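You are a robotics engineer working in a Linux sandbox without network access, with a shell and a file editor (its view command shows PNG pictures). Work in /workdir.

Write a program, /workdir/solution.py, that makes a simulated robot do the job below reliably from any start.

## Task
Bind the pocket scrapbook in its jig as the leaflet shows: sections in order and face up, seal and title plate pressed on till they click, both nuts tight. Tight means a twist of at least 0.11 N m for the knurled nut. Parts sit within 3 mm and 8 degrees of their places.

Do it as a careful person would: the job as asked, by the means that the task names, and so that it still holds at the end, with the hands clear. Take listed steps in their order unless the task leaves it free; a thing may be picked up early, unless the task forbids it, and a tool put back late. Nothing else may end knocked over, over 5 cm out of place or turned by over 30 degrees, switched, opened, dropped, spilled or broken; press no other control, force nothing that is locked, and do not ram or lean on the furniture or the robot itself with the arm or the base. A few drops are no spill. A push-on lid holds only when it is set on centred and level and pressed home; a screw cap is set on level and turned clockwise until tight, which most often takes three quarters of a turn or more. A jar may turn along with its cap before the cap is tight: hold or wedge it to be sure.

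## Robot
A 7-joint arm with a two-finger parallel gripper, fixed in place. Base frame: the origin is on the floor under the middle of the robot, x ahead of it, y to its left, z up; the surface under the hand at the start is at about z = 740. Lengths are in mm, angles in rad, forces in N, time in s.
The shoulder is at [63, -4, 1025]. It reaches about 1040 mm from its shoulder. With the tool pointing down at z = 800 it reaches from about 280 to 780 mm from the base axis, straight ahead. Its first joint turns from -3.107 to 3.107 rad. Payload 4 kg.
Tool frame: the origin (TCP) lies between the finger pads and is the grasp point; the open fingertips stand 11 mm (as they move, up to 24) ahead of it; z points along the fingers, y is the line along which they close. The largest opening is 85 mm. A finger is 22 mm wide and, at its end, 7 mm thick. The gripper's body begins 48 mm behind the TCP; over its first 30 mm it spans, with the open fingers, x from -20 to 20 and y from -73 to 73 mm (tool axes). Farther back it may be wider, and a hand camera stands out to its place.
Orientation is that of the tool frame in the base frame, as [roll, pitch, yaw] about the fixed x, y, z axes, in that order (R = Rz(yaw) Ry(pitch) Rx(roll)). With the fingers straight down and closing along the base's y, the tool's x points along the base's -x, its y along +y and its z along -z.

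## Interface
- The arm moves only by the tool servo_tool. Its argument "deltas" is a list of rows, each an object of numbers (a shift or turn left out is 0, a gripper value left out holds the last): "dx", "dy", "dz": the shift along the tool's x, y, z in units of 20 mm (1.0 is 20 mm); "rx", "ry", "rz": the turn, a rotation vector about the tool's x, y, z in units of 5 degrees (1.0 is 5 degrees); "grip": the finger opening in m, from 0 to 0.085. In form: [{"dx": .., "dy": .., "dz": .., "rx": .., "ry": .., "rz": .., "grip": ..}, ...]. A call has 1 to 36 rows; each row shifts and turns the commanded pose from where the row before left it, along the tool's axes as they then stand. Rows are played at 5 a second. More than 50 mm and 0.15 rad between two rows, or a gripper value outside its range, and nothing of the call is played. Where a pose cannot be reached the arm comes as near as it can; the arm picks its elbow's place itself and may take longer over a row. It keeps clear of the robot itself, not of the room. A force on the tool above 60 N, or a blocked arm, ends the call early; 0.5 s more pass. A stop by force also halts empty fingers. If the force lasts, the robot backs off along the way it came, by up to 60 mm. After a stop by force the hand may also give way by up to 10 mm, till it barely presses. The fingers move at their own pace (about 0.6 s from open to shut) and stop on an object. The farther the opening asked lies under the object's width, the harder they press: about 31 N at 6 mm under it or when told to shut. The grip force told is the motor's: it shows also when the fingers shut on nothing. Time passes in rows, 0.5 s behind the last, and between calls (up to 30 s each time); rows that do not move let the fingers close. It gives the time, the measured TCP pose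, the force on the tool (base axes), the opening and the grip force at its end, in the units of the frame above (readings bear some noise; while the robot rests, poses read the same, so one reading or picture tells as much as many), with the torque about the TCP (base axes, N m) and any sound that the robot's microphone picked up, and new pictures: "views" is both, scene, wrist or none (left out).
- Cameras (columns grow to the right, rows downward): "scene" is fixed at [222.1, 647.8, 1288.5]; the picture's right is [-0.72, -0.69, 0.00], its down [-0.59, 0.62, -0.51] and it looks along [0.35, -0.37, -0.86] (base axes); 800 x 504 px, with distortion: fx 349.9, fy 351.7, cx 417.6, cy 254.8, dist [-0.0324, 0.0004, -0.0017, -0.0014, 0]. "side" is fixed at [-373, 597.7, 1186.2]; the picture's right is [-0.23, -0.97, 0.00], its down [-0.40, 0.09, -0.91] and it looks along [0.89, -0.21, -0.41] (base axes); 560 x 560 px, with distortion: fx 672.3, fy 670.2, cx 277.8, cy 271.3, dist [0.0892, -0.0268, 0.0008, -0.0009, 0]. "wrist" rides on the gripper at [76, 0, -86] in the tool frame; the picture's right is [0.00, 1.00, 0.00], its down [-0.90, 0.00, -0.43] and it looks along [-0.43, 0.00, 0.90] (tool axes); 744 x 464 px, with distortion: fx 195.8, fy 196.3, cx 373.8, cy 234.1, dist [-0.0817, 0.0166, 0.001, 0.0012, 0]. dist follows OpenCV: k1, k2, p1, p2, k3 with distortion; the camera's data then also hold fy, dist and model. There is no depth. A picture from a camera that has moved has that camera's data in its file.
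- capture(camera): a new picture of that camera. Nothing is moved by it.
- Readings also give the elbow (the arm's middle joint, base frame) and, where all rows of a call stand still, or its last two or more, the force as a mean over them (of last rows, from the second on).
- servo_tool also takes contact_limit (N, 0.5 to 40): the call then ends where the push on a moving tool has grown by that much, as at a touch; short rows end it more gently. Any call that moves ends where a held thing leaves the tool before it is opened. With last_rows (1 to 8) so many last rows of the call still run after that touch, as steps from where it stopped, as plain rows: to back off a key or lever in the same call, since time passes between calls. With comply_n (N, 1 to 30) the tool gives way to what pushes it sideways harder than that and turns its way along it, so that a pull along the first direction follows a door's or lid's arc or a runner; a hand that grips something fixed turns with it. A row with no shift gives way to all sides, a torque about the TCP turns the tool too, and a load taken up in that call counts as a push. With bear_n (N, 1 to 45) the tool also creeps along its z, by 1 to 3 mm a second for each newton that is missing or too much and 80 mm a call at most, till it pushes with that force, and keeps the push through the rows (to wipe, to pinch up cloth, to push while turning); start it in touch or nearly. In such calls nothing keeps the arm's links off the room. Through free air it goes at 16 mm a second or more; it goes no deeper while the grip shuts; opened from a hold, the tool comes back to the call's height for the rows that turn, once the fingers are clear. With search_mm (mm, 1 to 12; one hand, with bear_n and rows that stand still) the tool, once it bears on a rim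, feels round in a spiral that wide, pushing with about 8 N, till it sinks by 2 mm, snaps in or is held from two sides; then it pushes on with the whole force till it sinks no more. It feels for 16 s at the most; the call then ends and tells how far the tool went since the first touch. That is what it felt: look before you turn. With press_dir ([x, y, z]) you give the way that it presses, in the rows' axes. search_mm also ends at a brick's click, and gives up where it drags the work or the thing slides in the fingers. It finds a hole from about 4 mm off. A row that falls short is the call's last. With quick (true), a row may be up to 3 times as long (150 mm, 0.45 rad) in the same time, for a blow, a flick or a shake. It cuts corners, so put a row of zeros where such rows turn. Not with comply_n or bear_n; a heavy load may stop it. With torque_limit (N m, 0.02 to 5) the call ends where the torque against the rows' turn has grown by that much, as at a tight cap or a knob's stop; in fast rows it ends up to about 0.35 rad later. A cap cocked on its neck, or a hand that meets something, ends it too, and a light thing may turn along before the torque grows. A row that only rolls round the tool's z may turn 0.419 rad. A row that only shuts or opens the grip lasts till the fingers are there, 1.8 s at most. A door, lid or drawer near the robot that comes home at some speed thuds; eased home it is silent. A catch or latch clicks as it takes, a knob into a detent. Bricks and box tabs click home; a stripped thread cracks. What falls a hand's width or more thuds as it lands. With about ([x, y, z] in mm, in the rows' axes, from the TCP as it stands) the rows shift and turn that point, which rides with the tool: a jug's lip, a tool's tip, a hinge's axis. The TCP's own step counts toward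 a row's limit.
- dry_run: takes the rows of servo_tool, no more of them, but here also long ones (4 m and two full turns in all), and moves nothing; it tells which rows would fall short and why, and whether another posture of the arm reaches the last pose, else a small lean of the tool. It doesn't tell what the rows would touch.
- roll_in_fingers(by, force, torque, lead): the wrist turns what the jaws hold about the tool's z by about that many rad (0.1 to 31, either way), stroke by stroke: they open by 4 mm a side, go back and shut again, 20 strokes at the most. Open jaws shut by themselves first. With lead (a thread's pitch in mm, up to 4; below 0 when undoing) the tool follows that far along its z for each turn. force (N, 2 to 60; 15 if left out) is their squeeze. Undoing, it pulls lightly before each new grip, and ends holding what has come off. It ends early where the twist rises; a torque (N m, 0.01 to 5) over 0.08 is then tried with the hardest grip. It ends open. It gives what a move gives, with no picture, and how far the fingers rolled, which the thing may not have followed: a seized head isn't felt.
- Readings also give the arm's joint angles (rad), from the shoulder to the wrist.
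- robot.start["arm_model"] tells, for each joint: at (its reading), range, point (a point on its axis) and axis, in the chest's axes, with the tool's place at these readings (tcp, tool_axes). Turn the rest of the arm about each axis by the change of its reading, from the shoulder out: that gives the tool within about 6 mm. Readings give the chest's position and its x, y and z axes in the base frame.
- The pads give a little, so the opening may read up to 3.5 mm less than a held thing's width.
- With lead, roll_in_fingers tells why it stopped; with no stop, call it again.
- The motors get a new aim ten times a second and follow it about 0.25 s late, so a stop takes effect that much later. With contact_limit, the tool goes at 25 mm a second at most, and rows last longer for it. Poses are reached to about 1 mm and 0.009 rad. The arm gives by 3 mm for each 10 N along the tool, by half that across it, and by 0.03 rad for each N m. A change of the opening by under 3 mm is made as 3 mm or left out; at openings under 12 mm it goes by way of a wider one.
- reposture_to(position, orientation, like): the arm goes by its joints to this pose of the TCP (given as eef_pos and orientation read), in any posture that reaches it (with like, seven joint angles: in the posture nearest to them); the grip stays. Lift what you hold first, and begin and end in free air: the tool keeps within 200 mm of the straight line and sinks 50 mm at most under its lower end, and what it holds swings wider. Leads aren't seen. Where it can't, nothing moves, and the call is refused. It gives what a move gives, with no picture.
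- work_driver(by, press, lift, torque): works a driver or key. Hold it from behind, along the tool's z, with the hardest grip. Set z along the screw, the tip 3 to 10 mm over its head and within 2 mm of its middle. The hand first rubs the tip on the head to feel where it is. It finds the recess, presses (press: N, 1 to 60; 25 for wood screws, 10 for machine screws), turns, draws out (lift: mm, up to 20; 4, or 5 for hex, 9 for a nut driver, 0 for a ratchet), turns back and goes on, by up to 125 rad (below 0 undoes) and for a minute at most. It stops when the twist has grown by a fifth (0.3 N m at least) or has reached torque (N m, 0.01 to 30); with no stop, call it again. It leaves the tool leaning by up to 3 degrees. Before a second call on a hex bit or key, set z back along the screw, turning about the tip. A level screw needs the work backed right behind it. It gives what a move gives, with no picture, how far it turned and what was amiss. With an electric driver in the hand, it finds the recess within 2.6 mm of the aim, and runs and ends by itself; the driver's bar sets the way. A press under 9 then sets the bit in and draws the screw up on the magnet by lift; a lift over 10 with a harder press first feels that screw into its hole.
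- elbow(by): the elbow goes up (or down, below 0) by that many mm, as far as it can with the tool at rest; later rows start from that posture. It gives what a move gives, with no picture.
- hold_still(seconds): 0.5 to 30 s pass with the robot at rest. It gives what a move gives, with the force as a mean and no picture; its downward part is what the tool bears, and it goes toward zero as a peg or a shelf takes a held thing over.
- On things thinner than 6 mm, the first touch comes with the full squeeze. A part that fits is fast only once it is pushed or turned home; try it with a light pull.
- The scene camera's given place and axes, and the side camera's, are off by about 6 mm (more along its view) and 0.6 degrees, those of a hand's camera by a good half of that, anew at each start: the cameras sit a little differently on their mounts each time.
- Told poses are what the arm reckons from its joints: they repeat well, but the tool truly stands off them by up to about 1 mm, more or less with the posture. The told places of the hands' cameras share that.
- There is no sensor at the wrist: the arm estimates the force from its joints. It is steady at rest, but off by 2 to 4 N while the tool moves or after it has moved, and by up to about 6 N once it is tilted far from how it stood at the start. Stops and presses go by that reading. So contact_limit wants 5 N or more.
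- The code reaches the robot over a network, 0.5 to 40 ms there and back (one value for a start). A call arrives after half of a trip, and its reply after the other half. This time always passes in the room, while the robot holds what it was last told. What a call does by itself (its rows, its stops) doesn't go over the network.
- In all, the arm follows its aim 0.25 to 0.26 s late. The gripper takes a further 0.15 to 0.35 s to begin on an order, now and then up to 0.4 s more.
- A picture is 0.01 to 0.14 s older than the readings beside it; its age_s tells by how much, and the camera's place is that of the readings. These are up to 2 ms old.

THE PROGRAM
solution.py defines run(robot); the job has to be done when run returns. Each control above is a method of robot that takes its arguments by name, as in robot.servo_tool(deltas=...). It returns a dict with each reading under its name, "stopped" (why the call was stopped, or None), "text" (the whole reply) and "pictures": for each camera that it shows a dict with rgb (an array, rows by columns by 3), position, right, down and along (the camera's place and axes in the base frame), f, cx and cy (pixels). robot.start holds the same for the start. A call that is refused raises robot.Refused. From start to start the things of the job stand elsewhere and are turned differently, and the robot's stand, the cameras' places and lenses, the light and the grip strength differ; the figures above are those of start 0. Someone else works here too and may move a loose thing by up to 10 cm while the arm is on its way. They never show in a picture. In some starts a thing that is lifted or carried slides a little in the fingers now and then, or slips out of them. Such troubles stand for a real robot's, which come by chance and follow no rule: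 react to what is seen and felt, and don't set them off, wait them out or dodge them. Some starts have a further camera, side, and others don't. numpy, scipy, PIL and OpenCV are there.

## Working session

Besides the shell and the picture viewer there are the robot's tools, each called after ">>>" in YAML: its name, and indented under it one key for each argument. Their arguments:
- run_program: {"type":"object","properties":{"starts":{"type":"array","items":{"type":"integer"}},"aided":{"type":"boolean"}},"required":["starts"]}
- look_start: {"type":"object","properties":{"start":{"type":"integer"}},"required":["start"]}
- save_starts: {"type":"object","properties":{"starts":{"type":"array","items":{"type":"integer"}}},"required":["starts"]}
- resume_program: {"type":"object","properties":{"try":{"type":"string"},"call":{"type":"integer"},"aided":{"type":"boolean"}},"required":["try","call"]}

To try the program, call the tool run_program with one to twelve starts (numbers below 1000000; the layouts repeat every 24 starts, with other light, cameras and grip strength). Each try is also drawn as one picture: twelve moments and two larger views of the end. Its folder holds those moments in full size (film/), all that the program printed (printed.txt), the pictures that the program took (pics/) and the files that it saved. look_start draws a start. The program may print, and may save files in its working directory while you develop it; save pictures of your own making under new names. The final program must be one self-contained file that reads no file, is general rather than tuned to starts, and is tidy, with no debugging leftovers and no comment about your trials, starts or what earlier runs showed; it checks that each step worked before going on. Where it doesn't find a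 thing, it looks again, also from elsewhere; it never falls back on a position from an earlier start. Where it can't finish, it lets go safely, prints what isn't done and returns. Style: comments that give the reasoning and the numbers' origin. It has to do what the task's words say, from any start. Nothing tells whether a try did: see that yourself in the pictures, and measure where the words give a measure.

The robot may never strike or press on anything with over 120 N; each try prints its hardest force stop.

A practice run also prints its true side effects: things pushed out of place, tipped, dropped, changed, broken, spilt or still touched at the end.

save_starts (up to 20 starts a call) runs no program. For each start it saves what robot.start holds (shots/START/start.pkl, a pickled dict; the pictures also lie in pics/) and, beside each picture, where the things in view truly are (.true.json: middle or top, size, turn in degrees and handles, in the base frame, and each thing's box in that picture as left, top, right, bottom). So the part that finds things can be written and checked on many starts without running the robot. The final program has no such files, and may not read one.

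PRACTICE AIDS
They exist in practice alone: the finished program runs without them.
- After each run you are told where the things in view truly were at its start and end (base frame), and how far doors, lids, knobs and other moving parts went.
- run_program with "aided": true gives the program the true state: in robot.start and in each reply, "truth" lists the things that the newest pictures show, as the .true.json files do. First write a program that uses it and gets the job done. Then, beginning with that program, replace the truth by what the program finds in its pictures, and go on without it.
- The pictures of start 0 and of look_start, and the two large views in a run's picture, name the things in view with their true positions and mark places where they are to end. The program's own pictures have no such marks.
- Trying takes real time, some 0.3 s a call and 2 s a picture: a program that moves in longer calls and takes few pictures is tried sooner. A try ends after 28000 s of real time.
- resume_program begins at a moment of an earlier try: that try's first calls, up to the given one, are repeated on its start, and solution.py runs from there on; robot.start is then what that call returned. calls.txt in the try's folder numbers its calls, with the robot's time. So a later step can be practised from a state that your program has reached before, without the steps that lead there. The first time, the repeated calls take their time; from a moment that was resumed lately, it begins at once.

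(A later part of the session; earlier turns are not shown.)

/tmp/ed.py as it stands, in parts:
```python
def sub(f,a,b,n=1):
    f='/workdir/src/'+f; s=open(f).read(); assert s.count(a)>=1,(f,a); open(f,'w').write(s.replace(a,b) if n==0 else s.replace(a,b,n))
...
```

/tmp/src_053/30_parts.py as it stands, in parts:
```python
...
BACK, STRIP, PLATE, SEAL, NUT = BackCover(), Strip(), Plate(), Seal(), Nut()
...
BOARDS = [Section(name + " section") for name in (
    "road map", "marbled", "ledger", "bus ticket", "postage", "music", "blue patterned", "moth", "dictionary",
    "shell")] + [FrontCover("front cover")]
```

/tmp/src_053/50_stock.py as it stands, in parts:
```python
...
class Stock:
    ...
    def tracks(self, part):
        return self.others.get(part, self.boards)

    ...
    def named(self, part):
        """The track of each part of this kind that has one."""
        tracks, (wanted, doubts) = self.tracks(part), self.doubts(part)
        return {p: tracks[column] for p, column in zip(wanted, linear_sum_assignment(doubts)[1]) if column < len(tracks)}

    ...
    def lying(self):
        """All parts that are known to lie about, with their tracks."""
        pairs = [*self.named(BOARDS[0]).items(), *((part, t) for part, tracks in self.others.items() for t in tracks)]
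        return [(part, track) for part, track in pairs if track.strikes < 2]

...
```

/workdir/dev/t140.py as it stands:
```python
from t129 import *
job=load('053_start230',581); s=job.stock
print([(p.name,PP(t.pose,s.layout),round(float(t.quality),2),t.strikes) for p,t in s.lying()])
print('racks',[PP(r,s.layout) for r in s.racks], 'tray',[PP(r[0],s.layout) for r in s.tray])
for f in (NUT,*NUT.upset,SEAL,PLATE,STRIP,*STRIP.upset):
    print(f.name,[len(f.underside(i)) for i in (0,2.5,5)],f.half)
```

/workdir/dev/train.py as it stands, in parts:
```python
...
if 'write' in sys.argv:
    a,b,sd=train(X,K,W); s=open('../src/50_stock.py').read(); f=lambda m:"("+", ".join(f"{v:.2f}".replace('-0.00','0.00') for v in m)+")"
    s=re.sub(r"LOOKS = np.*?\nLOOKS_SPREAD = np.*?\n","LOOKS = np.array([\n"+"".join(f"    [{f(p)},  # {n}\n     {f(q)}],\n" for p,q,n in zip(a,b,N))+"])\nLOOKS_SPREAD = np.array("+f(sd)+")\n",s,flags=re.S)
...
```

```bash
cd /workdir; cat > /tmp/e2.py <<'E'
import sys; sys.path.insert(0,'/tmp')
from ed import *
sub('50_stock.py','''        pairs = [*self.named(BOARDS[0]).items(), *((part, t) for part, tracks in self.others.items() for t in tracks)]
        return''','''        loose = [part for part in (BACK, PLATE, SEAL, STRIP) if part not in self.book.layers + self.book.emblems]
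        pairs = [*self.named(BOARDS[0]).items(), *filter(None, map(self.likeliest, loose)),
                 *((form, track) for form in (NUT, *NUT.upset) for track in self.tracks(form))]
        return''')
E
python /tmp/e2.py; bash dev/build.sh dev/log.py; cd dev; python t140.py | head -2; cd ..; cat src/00_head.py src/10_camera.py
```

```text
2673 solution.py
[('nut', '(-133.7,86.5,750.5 y135.1 t0.0)', 0.7, 0)]
racks ['(209.3,-45.7,755.9 y-2.9 t0.0)', '(-210.2,-67.1,755.5 y0.6 t0.0)'] tray ['(12.6,-172.7,746.0 y-8.1 t0.0)']
"""Binds the pocket scrapbook."""
import contextlib
import copy
import functools
import itertools
import math
import re

import cv2
import numpy as np
from scipy.optimize import linear_sum_assignment, linprog
from scipy.spatial.transform import Rotation


# ---------------------------------------------------------------- geometry

UP = np.array([0.0, 0.0, 1.0])


def heading(angle):
    """Level unit vector at this angle from the base's x."""
    return np.array([math.cos(angle), math.sin(angle), 0.0])


def bearing(vector):
    return math.atan2(vector[1], vector[0])


def wrap(angle):
    return (angle + math.pi) % (2 * math.pi) - math.pi


def turn(rotation_vector):
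    return cv2.Rodrigues(np.asarray(rotation_vector, float))[0]


def turn_vector(matrix):
    return Rotation.from_matrix(matrix).as_rotvec()


def unit(vectors):
    return vectors / (np.linalg.norm(vectors, axis=-1, keepdims=True) + 1e-12)


def at_height(point, z):
    return np.array([point[0], point[1], z], float)


def level_gap(a, b):
    return math.hypot(a[0] - b[0], a[1] - b[1])


def ramp(value, bad, good):
    return float(np.clip((value - bad) / (good - bad), 0, 1))


class Pose:
    """A frame: origin p (mm) and axes R (columns). pose(points) gives its points in the parent frame."""

    def __init__(self, p, R=np.eye(3)):
        self.p, self.R = np.array(p, float), np.array(R, float)

    @staticmethod
    def level(p, yaw):
        return Pose(p, turn(UP * yaw))

    def __call__(self, points):
        return np.asarray(points, float) @ self.R.T + self.p

    def __matmul__(self, other):
        return Pose(self(other.p), self.R @ other.R)

    def local(self, points):
        return (np.asarray(points, float) - self.p) @ self.R

    def inverse(self):
        return Pose(-self.p @ self.R, self.R.T)

    def shifted(self, by):
        return Pose(self.p + by, self.R)

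    def at_height(self, z):
        return Pose(at_height(self.p, z), self.R)

    def along_sight(self, eye, z):
        """Slid along the line from eye to height z: one picture tells a direction much better than a distance."""
        return self.shifted((self.p - eye) * (z - self.p[2]) / (self.p[2] - eye[2]))

    def nudged(self, six):
        """Shifted by six[:3] and turned about its own origin by six[3:], both in the parent's axes."""
        return Pose(self.p + six[:3], turn(six[3:]) @ self.R)

    def spun(self, angle):
        return Pose(self.p, self.R @ turn(UP * angle))

    @property
    def yaw(self):
        return bearing(self.R[:, 0])

    @property
    def tilt(self):
        return math.acos(min(1.0, abs(self.R[2, 2])))


def swing(point, rotation_vector):
    """The motion that turns things about a point."""
    return Pose(point, turn(rotation_vector)) @ Pose(-point)


def alike(a, b, mm, rad):
    return np.linalg.norm(a.p - b.p) < mm and np.linalg.norm(turn_vector(a.R.T @ b.R)) < rad


# ---------------------------------------------------------------- pictures

def fingertip(opening):
    """How far the fingertips stand ahead of the TCP; felt by touching the table at these openings."""
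    return float(np.interp(opening, [0, 16, 28, 40, 54, 66, 85], [24.0, 24.3, 23.9, 22.8, 20.6, 17.4, 11.0]))


def box_corners(xs, ys, zs):
    return np.stack(np.meshgrid(xs, ys, zs, indexing="ij"), -1).reshape(-1, 3).astype(float)


def box_height(pose, half, points):
    """The height of a box's top face, which lies at pose, over or under each point; 0 beside it."""
    heights = points[:, 2] - pose.local(points)[:, 2] / max(pose.R[2, 2], 0.1)
    return heights * (np.abs(pose.local(np.c_[points[:, :2], heights])[:, :2]) < half).all(1)


def hand_hulls(opening):
    """Convex pieces that cover the gripper, in the tool frame: body, then pad, back and links of each finger."""
    tip, half = fingertip(opening), opening / 2
    hulls = [np.vstack([box_corners((-16, 16), (-35, 35), (-49,)), box_corners((-38, 38), (-45, 45), (-75, -100))])]
    for side in (-1, 1):
        def span(x, inner, outer, *zs):
            return box_corners((-x, x), (side * inner, side * outer), zs)

        knuckle = span(14, half + 6, half + 16, tip - 38)
        hulls += [span(11, half, half + 7.5, tip, tip - 38), np.vstack([span(8, half + 6, half + 10, tip - 8), knuckle]),
                  np.vstack([knuckle, span(19, half + 5, half + 22, tip - 50), span(20, 8, 64 + half / 4, -62, -90)])]
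    return hulls


class View:
    """One picture and its camera. mount is the found error of the hand camera's told pose, in its own axes."""

    def __init__(self, picture, mount=np.zeros(6), tool=None, opening=0.0):
        self.rgb = np.asarray(picture["rgb"], np.float32)
        u, _, vt = np.linalg.svd(np.array([picture["right"], picture["down"], picture["along"]], float).T)
        self.told = Pose(picture["position"], u @ vt)
        self.focal = np.array([picture["f"], picture.get("fy", picture["f"])], float)
        self.middle = np.array([picture["cx"], picture["cy"]], float)
        self.dist = np.array(picture.get("dist", np.zeros(5)), float)
        self.tool, self.opening = tool, opening
        self.remount(mount)
        self.clear = np.ones(self.rgb.shape[:2], np.uint8)
        if tool is not None:
            for hull in hand_hulls(opening):
                self.blank(tool(hull))

    def remount(self, mount):
        self.camera = self.told @ Pose(mount[:3], turn(mount[3:]))

    def recoloured(self, rgb):
        other = copy.copy(self)
        other.rgb = np.asarray(rgb, np.float32)
        return other

    def through_lens(self, rays):
        """The pixels for these slopes (right, down) of the line of sight."""
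        x, y = rays[..., 0], rays[..., 1]
        r2 = np.minimum(x * x + y * y, 9.0)  # the lens polynomial means nothing far outside the picture
        k1, k2, p1, p2, k3 = self.dist
        gain = 1 + r2 * (k1 + r2 * (k2 + r2 * k3))
        return self.middle + self.focal * np.stack([x * gain + 2 * p1 * x * y + p2 * (r2 + 2 * x * x),
                                                    y * gain + p1 * (r2 + 2 * y * y) + 2 * p2 * x * y], -1)

    def project(self, points):
        local = self.camera.local(points)
        depth = local[..., 2:]
        return np.where(depth > 1.0, self.through_lens(local[..., :2] / np.maximum(depth, 1.0)), -1e4)

    def blank(self, hull, margin=2):
        """Leaves out the part of the picture that a convex body covers."""
        local = self.camera.local(hull)
        ring = cv2.convexHull((local[:, :2] / np.maximum(local[:, 2:], 8.0)).astype(np.float32))
        # Points between the corners follow the bend that the wide lens gives a straight edge.
        rays = ring + (np.roll(ring, -1, 0) - ring) * np.linspace(0, 1, 20)[:, None]
        outline = [self.through_lens(rays.reshape(-1, 2)).round().astype(np.int32)]
        cv2.fillPoly(self.clear, outline, 0)
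        cv2.polylines(self.clear, outline, True, 0, 2 * margin)

    def sample(self, pixels):
        """Colours at these pixels, and whether each lies in the picture and clear of the hand."""
        grid = pixels.reshape(pixels.shape[0], -1, 2).astype(np.float32)
        colours = cv2.remap(self.rgb, grid, None, cv2.INTER_CUBIC, borderMode=cv2.BORDER_REPLICATE)
        seen = cv2.remap(self.clear, grid, None, cv2.INTER_NEAREST) > 0
        return colours.reshape(pixels.shape[:-1] + (3,)), seen.reshape(pixels.shape[:-1])

    def colours(self, pose, outline):
        """The colours in sight along an outline, lifted off zero so that ratios hold in deep shade."""
        colours, seen = self.sample(self.project(pose(outline.points.reshape(-1, 3))))
        return np.maximum(colours[seen], 0) + 8 if seen.any() else np.ones((1, 3))

    def plan(self, pose, half, step):
        """The picture redrawn on a plane: rows run along the pose's y, columns along its x."""
        xs, ys = (np.arange(-round(h / step), round(h / step) + 1) * step for h in half)
        points = pose(np.stack(np.broadcast_arrays(xs[None, :], ys[:, None], 0.0), -1))
        return self.sample(self.project(points)) + (points,)


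# ---------------------------------------------------------------- fitting outlines to pictures

SAMPLES = 6  # per piece of an outline; their mean profile evens out grain and printed patterns


class Outline:
    """Short pieces of a thing's edges in its own frame.

    points, out (away from the thing) and along are pieces x SAMPLES x 3. sign is +1 where the outside is the
    brighter side, -1 where it is the darker, 0 where that isn't known.
    """

    def __init__(self, points, out, along, sign=0, weight=1.0):
        self.points = np.asarray(points, float)
        self.out, self.along = (np.broadcast_to(v, self.points.shape) for v in (out, along))
        self.sign, self.weight = (np.broadcast_to(v, len(self.points)).astype(float) for v in (sign, weight))

    def __add__(self, other):
        return Outline(*(np.concatenate([getattr(self, name), getattr(other, name)])
                         for name in ("points", "out", "along", "sign", "weight")))

    def only(self, keep):
        return Outline(self.points[keep], self.out[keep], self.along[keep], self.sign[keep], self.weight[keep])

    def moved(self, by, trust=1.0):
        return Outline(self.points + by, self.out, self.along, self.sign, self.weight * trust)

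    def facing(self, eye):
        """Tangent of the angle under which the wall below each piece is seen; below 0 the wall is hidden."""
        sight = eye - self.points.mean(1)
        return (sight * self.out.mean(1)).sum(1) / np.maximum(sight[:, 2], 1.0)

    def upper_rim(self, eye):
        """A wall in view adds its foot as a second edge close by, so its rim is trusted less."""
        return Outline(self.points, self.out, self.along, self.sign,
                       self.weight * np.where(self.facing(eye) > 0.03, 0.3, 1.0))

    def silhouette(self, eye, height):
        """The outer edge of a body of one colour: the foot of walls in view, the rim of the others."""
        drop = np.where(self.facing(eye) > 0, height, 0.0)[:, None, None] * UP
        return Outline(self.points - drop, self.out, self.along, self.sign, self.weight)


def joined(outlines):
    first, *others = outlines
    return sum(others, first)


def spread(pieces):
    return ((np.arange(pieces * SAMPLES) + 0.5) / (pieces * SAMPLES)).reshape(pieces, SAMPLES, 1)


def line(start, end, out, piece=10.0, **kind):
    start, end = np.asarray(start, float), np.asarray(end, float)
    pieces = max(1, round(np.linalg.norm(end - start) / piece))
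    return Outline(start + spread(pieces) * (end - start), out, unit(end - start), **kind)


def polygon(corners, z=0.0, trim=1.5, piece=10.0, **kind):
    """Sides of a polygon, each cut short by trim at its corners, which blur rounds off."""
    corners = np.array([at_height(c, z) for c in corners])
    following = np.roll(corners, -1, 0)
    sense = np.sign(np.cross(corners, following)[:, 2].sum())
    return joined(line(a + unit(b - a) * trim, b - unit(b - a) * trim, sense * np.cross(unit(b - a), UP), piece, **kind)
                  for a, b in zip(corners, following))


def rectangle(half, **kind):
    x, y = half
    return polygon([(x, -y), (x, y), (-x, y), (-x, -y)], **kind)


def circle(centre, radius, pieces=8, **kind):
    angles = spread(pieces)[..., 0] * 2 * math.pi
    out = np.stack([np.cos(angles), np.sin(angles), 0 * angles], -1)
    return Outline(np.asarray(centre, float) + radius * out, out, np.cross(UP, out), **kind)


def rod(eye, foot, low, high, radius, **kind):
    """The two silhouette lines of an upright rod."""
    foot = np.asarray(foot, float)
    sight = at_height(eye - foot, 0.0)
    side = unit(np.cross(UP, sight))
    left, right = (line(foot + s * radius * side + low * UP, foot + s * radius * side + high * UP, s * side, **kind)
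                   for s in (-1, 1))
    return left + right


class Edges:
    """Where a picture shows the pieces of an outline, looked for within reach pixels of a supposed pose."""

    def __init__(self, view, outline, pose, reach):
        world = pose(outline.points)
        pixels = view.project(world)
        along = unit(view.project(world + 0.5 * outline.along @ pose.R.T) - pixels)
        normal = along[..., ::-1] * [1, -1]
        outward = view.project(world + 0.5 * outline.out @ pose.R.T) - pixels
        normal = normal * np.where((normal * outward).sum(-1, keepdims=True) < 0, -1, 1)
        steps = np.arange(-reach - 1.0, reach + 1.01, 0.25)
        colours, seen = view.sample(pixels[:, :, None] + normal[:, :, None] * steps[:, None])
        profile = colours.mean(1)
        # The step over 1.5 pixels, relative to the brightness there, so that shade and full light count alike.
        step = (profile[:, 6:] - profile[:, :-6]) / (profile.mean((1, 2)) + 40)[:, None, None]
        strength = np.sqrt((step ** 2).mean(-1))
        strength[step.mean(-1) * outline.sign[:, None] < 0] = 0
        offsets, inner = steps[4:-4], strength[:, 1:-1]
        peak = (inner >= strength[:, :-2]) & (inner > strength[:, 2:])
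        best = (peak * inner * np.exp(-(offsets / reach) ** 2)).argmax(1)
        rows = np.arange(len(best))
        before, top, after = (strength[rows, best + k] for k in range(3))
        offset = offsets[best] + 0.125 * (before - after) / np.minimum(before - 2 * top + after, -1e-6)
        visible = seen[:, :, len(steps) // 2 - 4:len(steps) // 2 + 5].all((1, 2)) & seen[rows, :, best + 4].all(1)
        found = visible & peak[rows, best] & (top > 0.025)
        self.view, self.outline, self.found, self.visible = view, outline, found, visible
        self.points, self.normal = outline.points[found], normal[found]
        self.target = (pixels * normal).sum(-1).mean(1)[found] + offset[found]
        self.weight = (outline.weight * np.minimum(top / 0.12, 1.0))[found]

    def errors(self, pose):
        return (self.view.project(pose(self.points)) * self.normal).sum(-1).mean(1) - self.target


EDGE_NOISE = 0.35  # pixels; the scatter of a piece about a good fit


class Fit:
    """The pose of a thing from its outline in one or more views.

    shape(eye) gives the outline as seen from eye (in the thing's frame). The guess holds the result with the
    spreads in sigma (mm, rad; its own axes). Where mount is given, the hand camera's mount is refined too.
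    support is the share of the pieces in sight that lie on an edge; shown is the share in sight.
    """

    def __init__(self, views, shape, guess, sigma, reaches=(5, 3, 2, 1.5), mount=None):
        sigma = np.array(sigma if mount is None else (*sigma, *MOUNT_SIGMA), float)
        state = np.zeros(6) if mount is None else np.r_[np.zeros(6), mount]

        def pose_at(values):
            if mount is not None:
                for view in views:
                    view.remount(values[6:])
            return guess @ Pose(values[:3], turn(values[3:6]))

        def errors_at(values):
            pose = pose_at(values)
            return np.concatenate([e.errors(pose) for e in edges])

        probe = np.tile([1e-2] * 3 + [1e-4] * 3, len(state) // 6)
        for reach in reaches:
            pose = pose_at(state)
            edges = [Edges(view, shape(pose.local(view.camera.p)), pose, reach) for view in views]
            weight = np.concatenate([e.weight for e in edges])
            errors = errors_at(state)
            slopes = np.stack([errors_at(state + d) - errors for d in np.diag(probe)], 1) / probe
            change = np.zeros(len(state))
            for width in np.geomspace(reach, max(reach / 4, 0.5), 6):  # stray edges lose their say step by step
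                trust = weight / (1 + ((errors + slopes @ change) / width) ** 2) ** 2 / EDGE_NOISE ** 2
                normal = slopes.T @ (slopes * trust[:, None]) + np.diag(sigma ** -2)
                change = -np.linalg.solve(normal, slopes.T @ (trust * errors) + state / sigma ** 2)
            state = state + change
        self.pose, self.mount, self.edges = pose_at(state), state[6:], edges
        in_sight = sum((e.outline.weight * e.visible).sum() for e in edges)
        self.support = (weight * np.exp(-(errors_at(state) / 0.9) ** 2)).sum() / max(in_sight, 1e-6)
        self.shown = in_sight / sum(e.outline.weight.sum() for e in edges)


# The hand camera is told to be off by about 3.5 mm (more along its view) and 0.35 degrees.
MOUNT_SIGMA = (5.0, 5.0, 10.0, 0.01, 0.01, 0.01)
```

```bash
cd /workdir; cat src/15_search.py src/20_arm.py
```

```text
# ---------------------------------------------------------------- searching pictures

class Plan:
    """A picture redrawn from above on a level plane, to be searched for outlines."""

    def __init__(self, view, centre, half, step):
        self.view, self.step = view, step
        self.rgb, self.seen, self.points = view.plan(Pose(centre), (half, half), step)
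        # Very flat lines of sight smear the picture beyond use.
        sight = view.camera.p - self.points
        self.seen &= sight[..., 2] > 0.42 * np.linalg.norm(sight, axis=-1)
        smooth = cv2.GaussianBlur(self.rgb, (0, 0), 0.7)
        level = smooth.mean(-1, keepdims=True) + 40
        gx, gy = (cv2.Sobel(smooth, cv2.CV_32F, dx, 1 - dx) / 8 / level for dx in (1, 0))
        self.steepness = np.sqrt((gx * gx + gy * gy).mean(-1))
        # An edge's direction as a doubled angle is the same for either sense of the step, and sums to
        # nothing over a pattern. Its length nears 1 for a clear edge, however strong.
        scale = self.seen / (self.steepness ** 2 + 0.025 ** 2)
        self.field = [cv2.GaussianBlur((part.mean(-1) * scale).astype(np.float32), (0, 0), 0.6)
                      for part in (gx * gx - gy * gy, 2 * gx * gy)]

    def scores(self, outline, yaw):
        """For each place, the mean agreement of the edges there with the outline at this yaw (1 at best)."""
        R = turn(UP * yaw)
        points = outline.points.reshape(-1, 3) @ R.T
        angle = np.arctan2(*(outline.out.reshape(-1, 3) @ R.T)[:, 1::-1].T)
        weight = np.repeat(outline.weight, SAMPLES) / outline.weight.sum() / SAMPLES
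        cells = np.round(points[:, 1::-1] / self.step).astype(int)
        half = np.abs(cells).max(0)
        total = 0
        for part, wave in zip(self.field, (np.cos, np.sin)):
            kernel = np.zeros(2 * half + 1, np.float32)
            np.add.at(kernel, tuple((cells + half).T), weight * wave(2 * angle))
            total = total + cv2.filter2D(part, -1, kernel, borderType=cv2.BORDER_CONSTANT)
        return total

    def score(self, outline, pose):
        return self.scores(outline, pose.yaw).flat[np.linalg.norm(self.points - pose.p, axis=-1).argmin()]

    def matches(self, outline, yaws, least, apart, most=12):
        """The best places and yaws for a flat outline, at least apart mm from each other."""
        best, which = np.full(self.seen.shape, -1.0, np.float32), np.zeros(self.seen.shape)
        for yaw in yaws:
            scores = self.scores(outline, yaw)
            which[scores > best] = yaw
            best = np.maximum(best, scores)
        found = []
        while len(found) < most and best.max() > least:
            cell = np.unravel_index(best.argmax(), best.shape)
            found.append(Pose.level(self.points[cell], which[cell]))
            cv2.circle(best, (int(cell[1]), int(cell[0])), round(apart / self.step), -1.0, -1)
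        return found


def half_turn(step_degrees):
    return np.radians(np.arange(0, 180, step_degrees))


# ---------------------------------------------------------------- the arm

ROW_MM, ROW_RAD = 20.0, math.radians(5)  # servo_tool's units
MOST_ROWS = 36
SHOULDER = np.array([60.0, 0.0, 1025.0])
WRIST_TO_TCP = 309.5  # from the arm's model, as is the 735 mm of upper arm and forearm together
CAMERA_ON_HAND = np.array([76.0, 0.0, -86.0])
REACH = 720.0  # shoulder to wrist, with the elbow still a little bent
MOST_WRIST_ROLL = math.radians(150)  # the last joint ends at 175 degrees
TOUCH = 6.0  # N; the force reading errs by up to 4 N while the arm moves
HELD_BACK = 2.5  # mm; a free arm ends within half of this of its aim


class Setback(Exception):
    """A step went wrong in a way that another try may mend."""


class Missing(Setback):
    """A part is nowhere to be seen."""


def downward(angle):
    """Tool axes with the fingers straight down and the camera's side (tool x) at this angle."""
    return np.c_[heading(angle), np.cross(-UP, heading(angle)), -UP]


def stance(pose):
    """A tool pose's roll against the direction away from the shoulder, and its lean in its own axes."""
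    axis = np.cross(-UP, pose.R[:, 2])
    lean = unit(axis) * math.atan2(np.linalg.norm(axis), -pose.R[2, 2])
    upright = turn(-lean) @ pose.R
    return wrap(bearing(upright[:, 0]) - bearing(pose.p - SHOULDER)), lean @ upright


def in_reach(tool):
    wrist = tool((0, 0, -WRIST_TO_TCP))
    return (np.linalg.norm(wrist - SHOULDER) <= REACH and level_gap(wrist, SHOULDER) > 230
            and abs(stance(tool)[0]) < MOST_WRIST_ROLL - 0.3 * tool.tilt)


def drawn_in(tool):
    """The same pose, shifted level toward the shoulder as far as it takes to reach it."""
    wrist = tool((0, 0, -WRIST_TO_TCP)) - SHOULDER
    excess = math.hypot(*wrist[:2]) - math.sqrt((REACH + 5) ** 2 - wrist[2] ** 2)
    return tool.shifted(-max(excess, 0.0) * unit(at_height(wrist, 0)))


def between(a, b, step):
    """Poses along the straight line from a to b. The hand rolls the way round that the last joint allows."""
    (roll_a, lean_a), (roll_b, lean_b) = stance(a), stance(b)
    first = roll_a + bearing(a.p - SHOULDER)
    roll = roll_b - roll_a + wrap(bearing(b.p - SHOULDER) - bearing(a.p - SHOULDER))
    swing = abs(roll) + np.linalg.norm(lean_b - lean_a)
    count = max(1, math.ceil(max(np.linalg.norm(b.p - a.p) / step, swing / 0.13)))  # a row turns 0.15 rad at most
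    return [Pose(a.p + s * (b.p - a.p), downward(first + s * roll) @ turn(lean_a + s * (lean_b - lean_a)))
            for s in np.arange(1, count + 1) / count]


class Arm:
    """The controls in terms of poses. aim is the commanded pose, from which the next rows count."""

    def __init__(self, robot):
        self.robot = robot
        self.mount = np.zeros(6)
        self.clicked = False
        self.read(robot.start)
        self.aim = self.pose

    def read(self, reply):
        self.reply = reply
        self.pose = Pose(reply["eef_pos"], Rotation.from_euler("xyz", reply["orientation"]).as_matrix())
        self.opening, self.stopped = reply["opening"], reply.get("stopped") or ""
        self.strained = "out of reach" in reply.get("text", "")
        sounds = "".join(line for line in reply.get("text", "").splitlines() if line.startswith("heard"))
        self.clicked |= "snap" in sounds or "click" in sounds

    def rows(self, poses):
        rows = []
        for before, after in zip([self.aim] + poses, poses):
            step = np.r_[before.local(after.p) / ROW_MM, turn_vector(before.R.T @ after.R) / ROW_RAD]
            rows.append(dict(zip(("dx", "dy", "dz", "rx", "ry", "rz"), map(float, step))))
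        return rows

    def play(self, poses, grip=None, **options):
        """Runs one row a pose. True if it ended at a touch that it was told to feel for."""
        far = not options and max(np.linalg.norm(pose.p - self.aim.p) for pose in poses) > 60
        count = 6 if far and max(pose.tilt for pose in poses) > 0.15 else MOST_ROWS
        for first in range(0, len(poses), count):
            if far:
                self.raise_elbow()
            part = poses[first:first + count]
            rows = self.rows(part)
            if grip is not None:
                rows[0]["grip"] = float(np.clip(grip, 0, 85)) / 1000
            self.read(self.robot.servo_tool(deltas=rows, **options))
            self.aim = self.commanded([self.aim] + part, options)
            if self.stopped and options and "left the tool" not in self.stopped:
                return True
            if self.stopped or (self.strained and not alike(self.pose, part[-1], 5, 0.05)):
                raise Setback(self.stopped or "the arm can't get there")
        return False

    def swivel(self):
        """The angle by which the elbow stands aside from its highest place."""
        axis = unit(self.pose((0, 0, -WRIST_TO_TCP)) - SHOULDER)
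        aside, elbow = unit(np.cross(UP, axis)), self.reply["elbow"] - SHOULDER
        return math.atan2(elbow @ aside, elbow @ np.cross(axis, aside))

    def raise_elbow(self):
        """The elbow drifts aside when the hand leans at long reach, and then the wrist's joints run out."""
        for _ in range(4):
            if abs(self.swivel()) > 0.35:  # what MOST_WRIST_ROLL leaves to spare
                self.read(self.robot.elbow(by=100))

    def flipped(self):
        """Whether the wrist has bent over backward, as it may while the hand leans far."""
        return self.reply["joint angles"][5] < 0

    def straighten(self):
        """Goes into the plain posture, high over the table with the elbow up and the wrist unrolled."""
        away = bearing(self.pose.p - SHOULDER)
        stretched = (515, 240, -1.24, (-0.2, 0.0, 2.0, 0.0, 0.1, 0.0))  # the only way back for a flipped wrist
        plain = (min(level_gap(self.pose.p, SHOULDER), 500), -40, 0.0, (0.3, 0.0, 1.5, 0.0, 1.3, 0.0))
        for out, up, pitch, joints in (stretched, plain) if self.flipped() else (plain,):
            place = SHOULDER + out * heading(away) + up * UP
            with contextlib.suppress(self.robot.Refused):
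                self.read(self.robot.reposture_to(position=place.tolist(), orientation=[math.pi, pitch, away],
                                                  like=[away, *joints]))
                self.aim = self.pose

    def commanded(self, poses, options):
        """Where the robot counts on from after a call along these poses."""
        if "row's line" in self.stopped:
            path = [pose for a, b in zip(poses, poses[1:]) for pose in between(a, b, 0.2)]
            return min(path, key=lambda pose: np.linalg.norm(pose.p - self.pose.p))
        last, gap = poses[-1], np.linalg.norm(poses[-1].p - self.pose.p)
        if "contact_limit" in options and gap > HELD_BACK and not (self.stopped or self.strained):
            return last
        if self.stopped or "bear_n" in options or gap > 5:
            return self.pose
        # The readings scatter about the commanded pose; leaning toward them keeps small errors from adding up.
        return last.nudged(0.4 * np.r_[self.pose.p - last.p, turn_vector(self.pose.R @ last.R.T)])

    def move(self, *goals, step=35.0, **options):
        """Goes through the goals, step mm a row, and rests for a row so that a picture shows the last pose."""
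        poses = [self.aim]
        for goal in goals:
            poses += map(drawn_in, between(poses[-1], goal, step))
        return self.play(poses[1:] + poses[-1:], **options)

    def feel(self, goal, step=3.0):
        """Goes slowly up or down to the goal; True if something was met. In the last 5 mm that only holds it back."""
        return self.move(goal, step=step, contact_limit=TOUCH) or abs(self.pose.p[2] - goal.p[2]) > HELD_BACK

    def rise(self, by, step=20.0):
        self.move(self.aim.shifted(by * UP), step=step)

    def settle(self, goal, within=0.4):
        """The joints stick and come to rest up to 1 mm off, elsewhere after each new approach of 3 mm or more."""
        for _ in range(6):
            self.move(goal.shifted(3 * UP), goal)
            twist = abs(turn_vector(self.pose.R @ goal.R.T)[2])
            if level_gap(self.pose.p, goal.p) + 20 * twist < within:
                break

    def grip(self, opening):
        self.play([self.aim], grip=opening)

    def bear(self, force, **options):
        self.play([self.aim] * 4, bear_n=force, **options)

    def wipe(self, way, force):
        """Slides the fingertips this way over what they touch, pressing down on it."""
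        self.play(between(self.aim, self.aim.shifted(way), 4.0), bear_n=force, press_dir=list(-self.aim.R[2]))

    def roll(self, **options):
        self.read(self.robot.roll_in_fingers(**options))
        self.aim = self.pose

    def look(self):
        picture = self.robot.capture(camera="wrist")["pictures"]["wrist"]
        return View(picture, self.mount, self.pose, self.opening)
```

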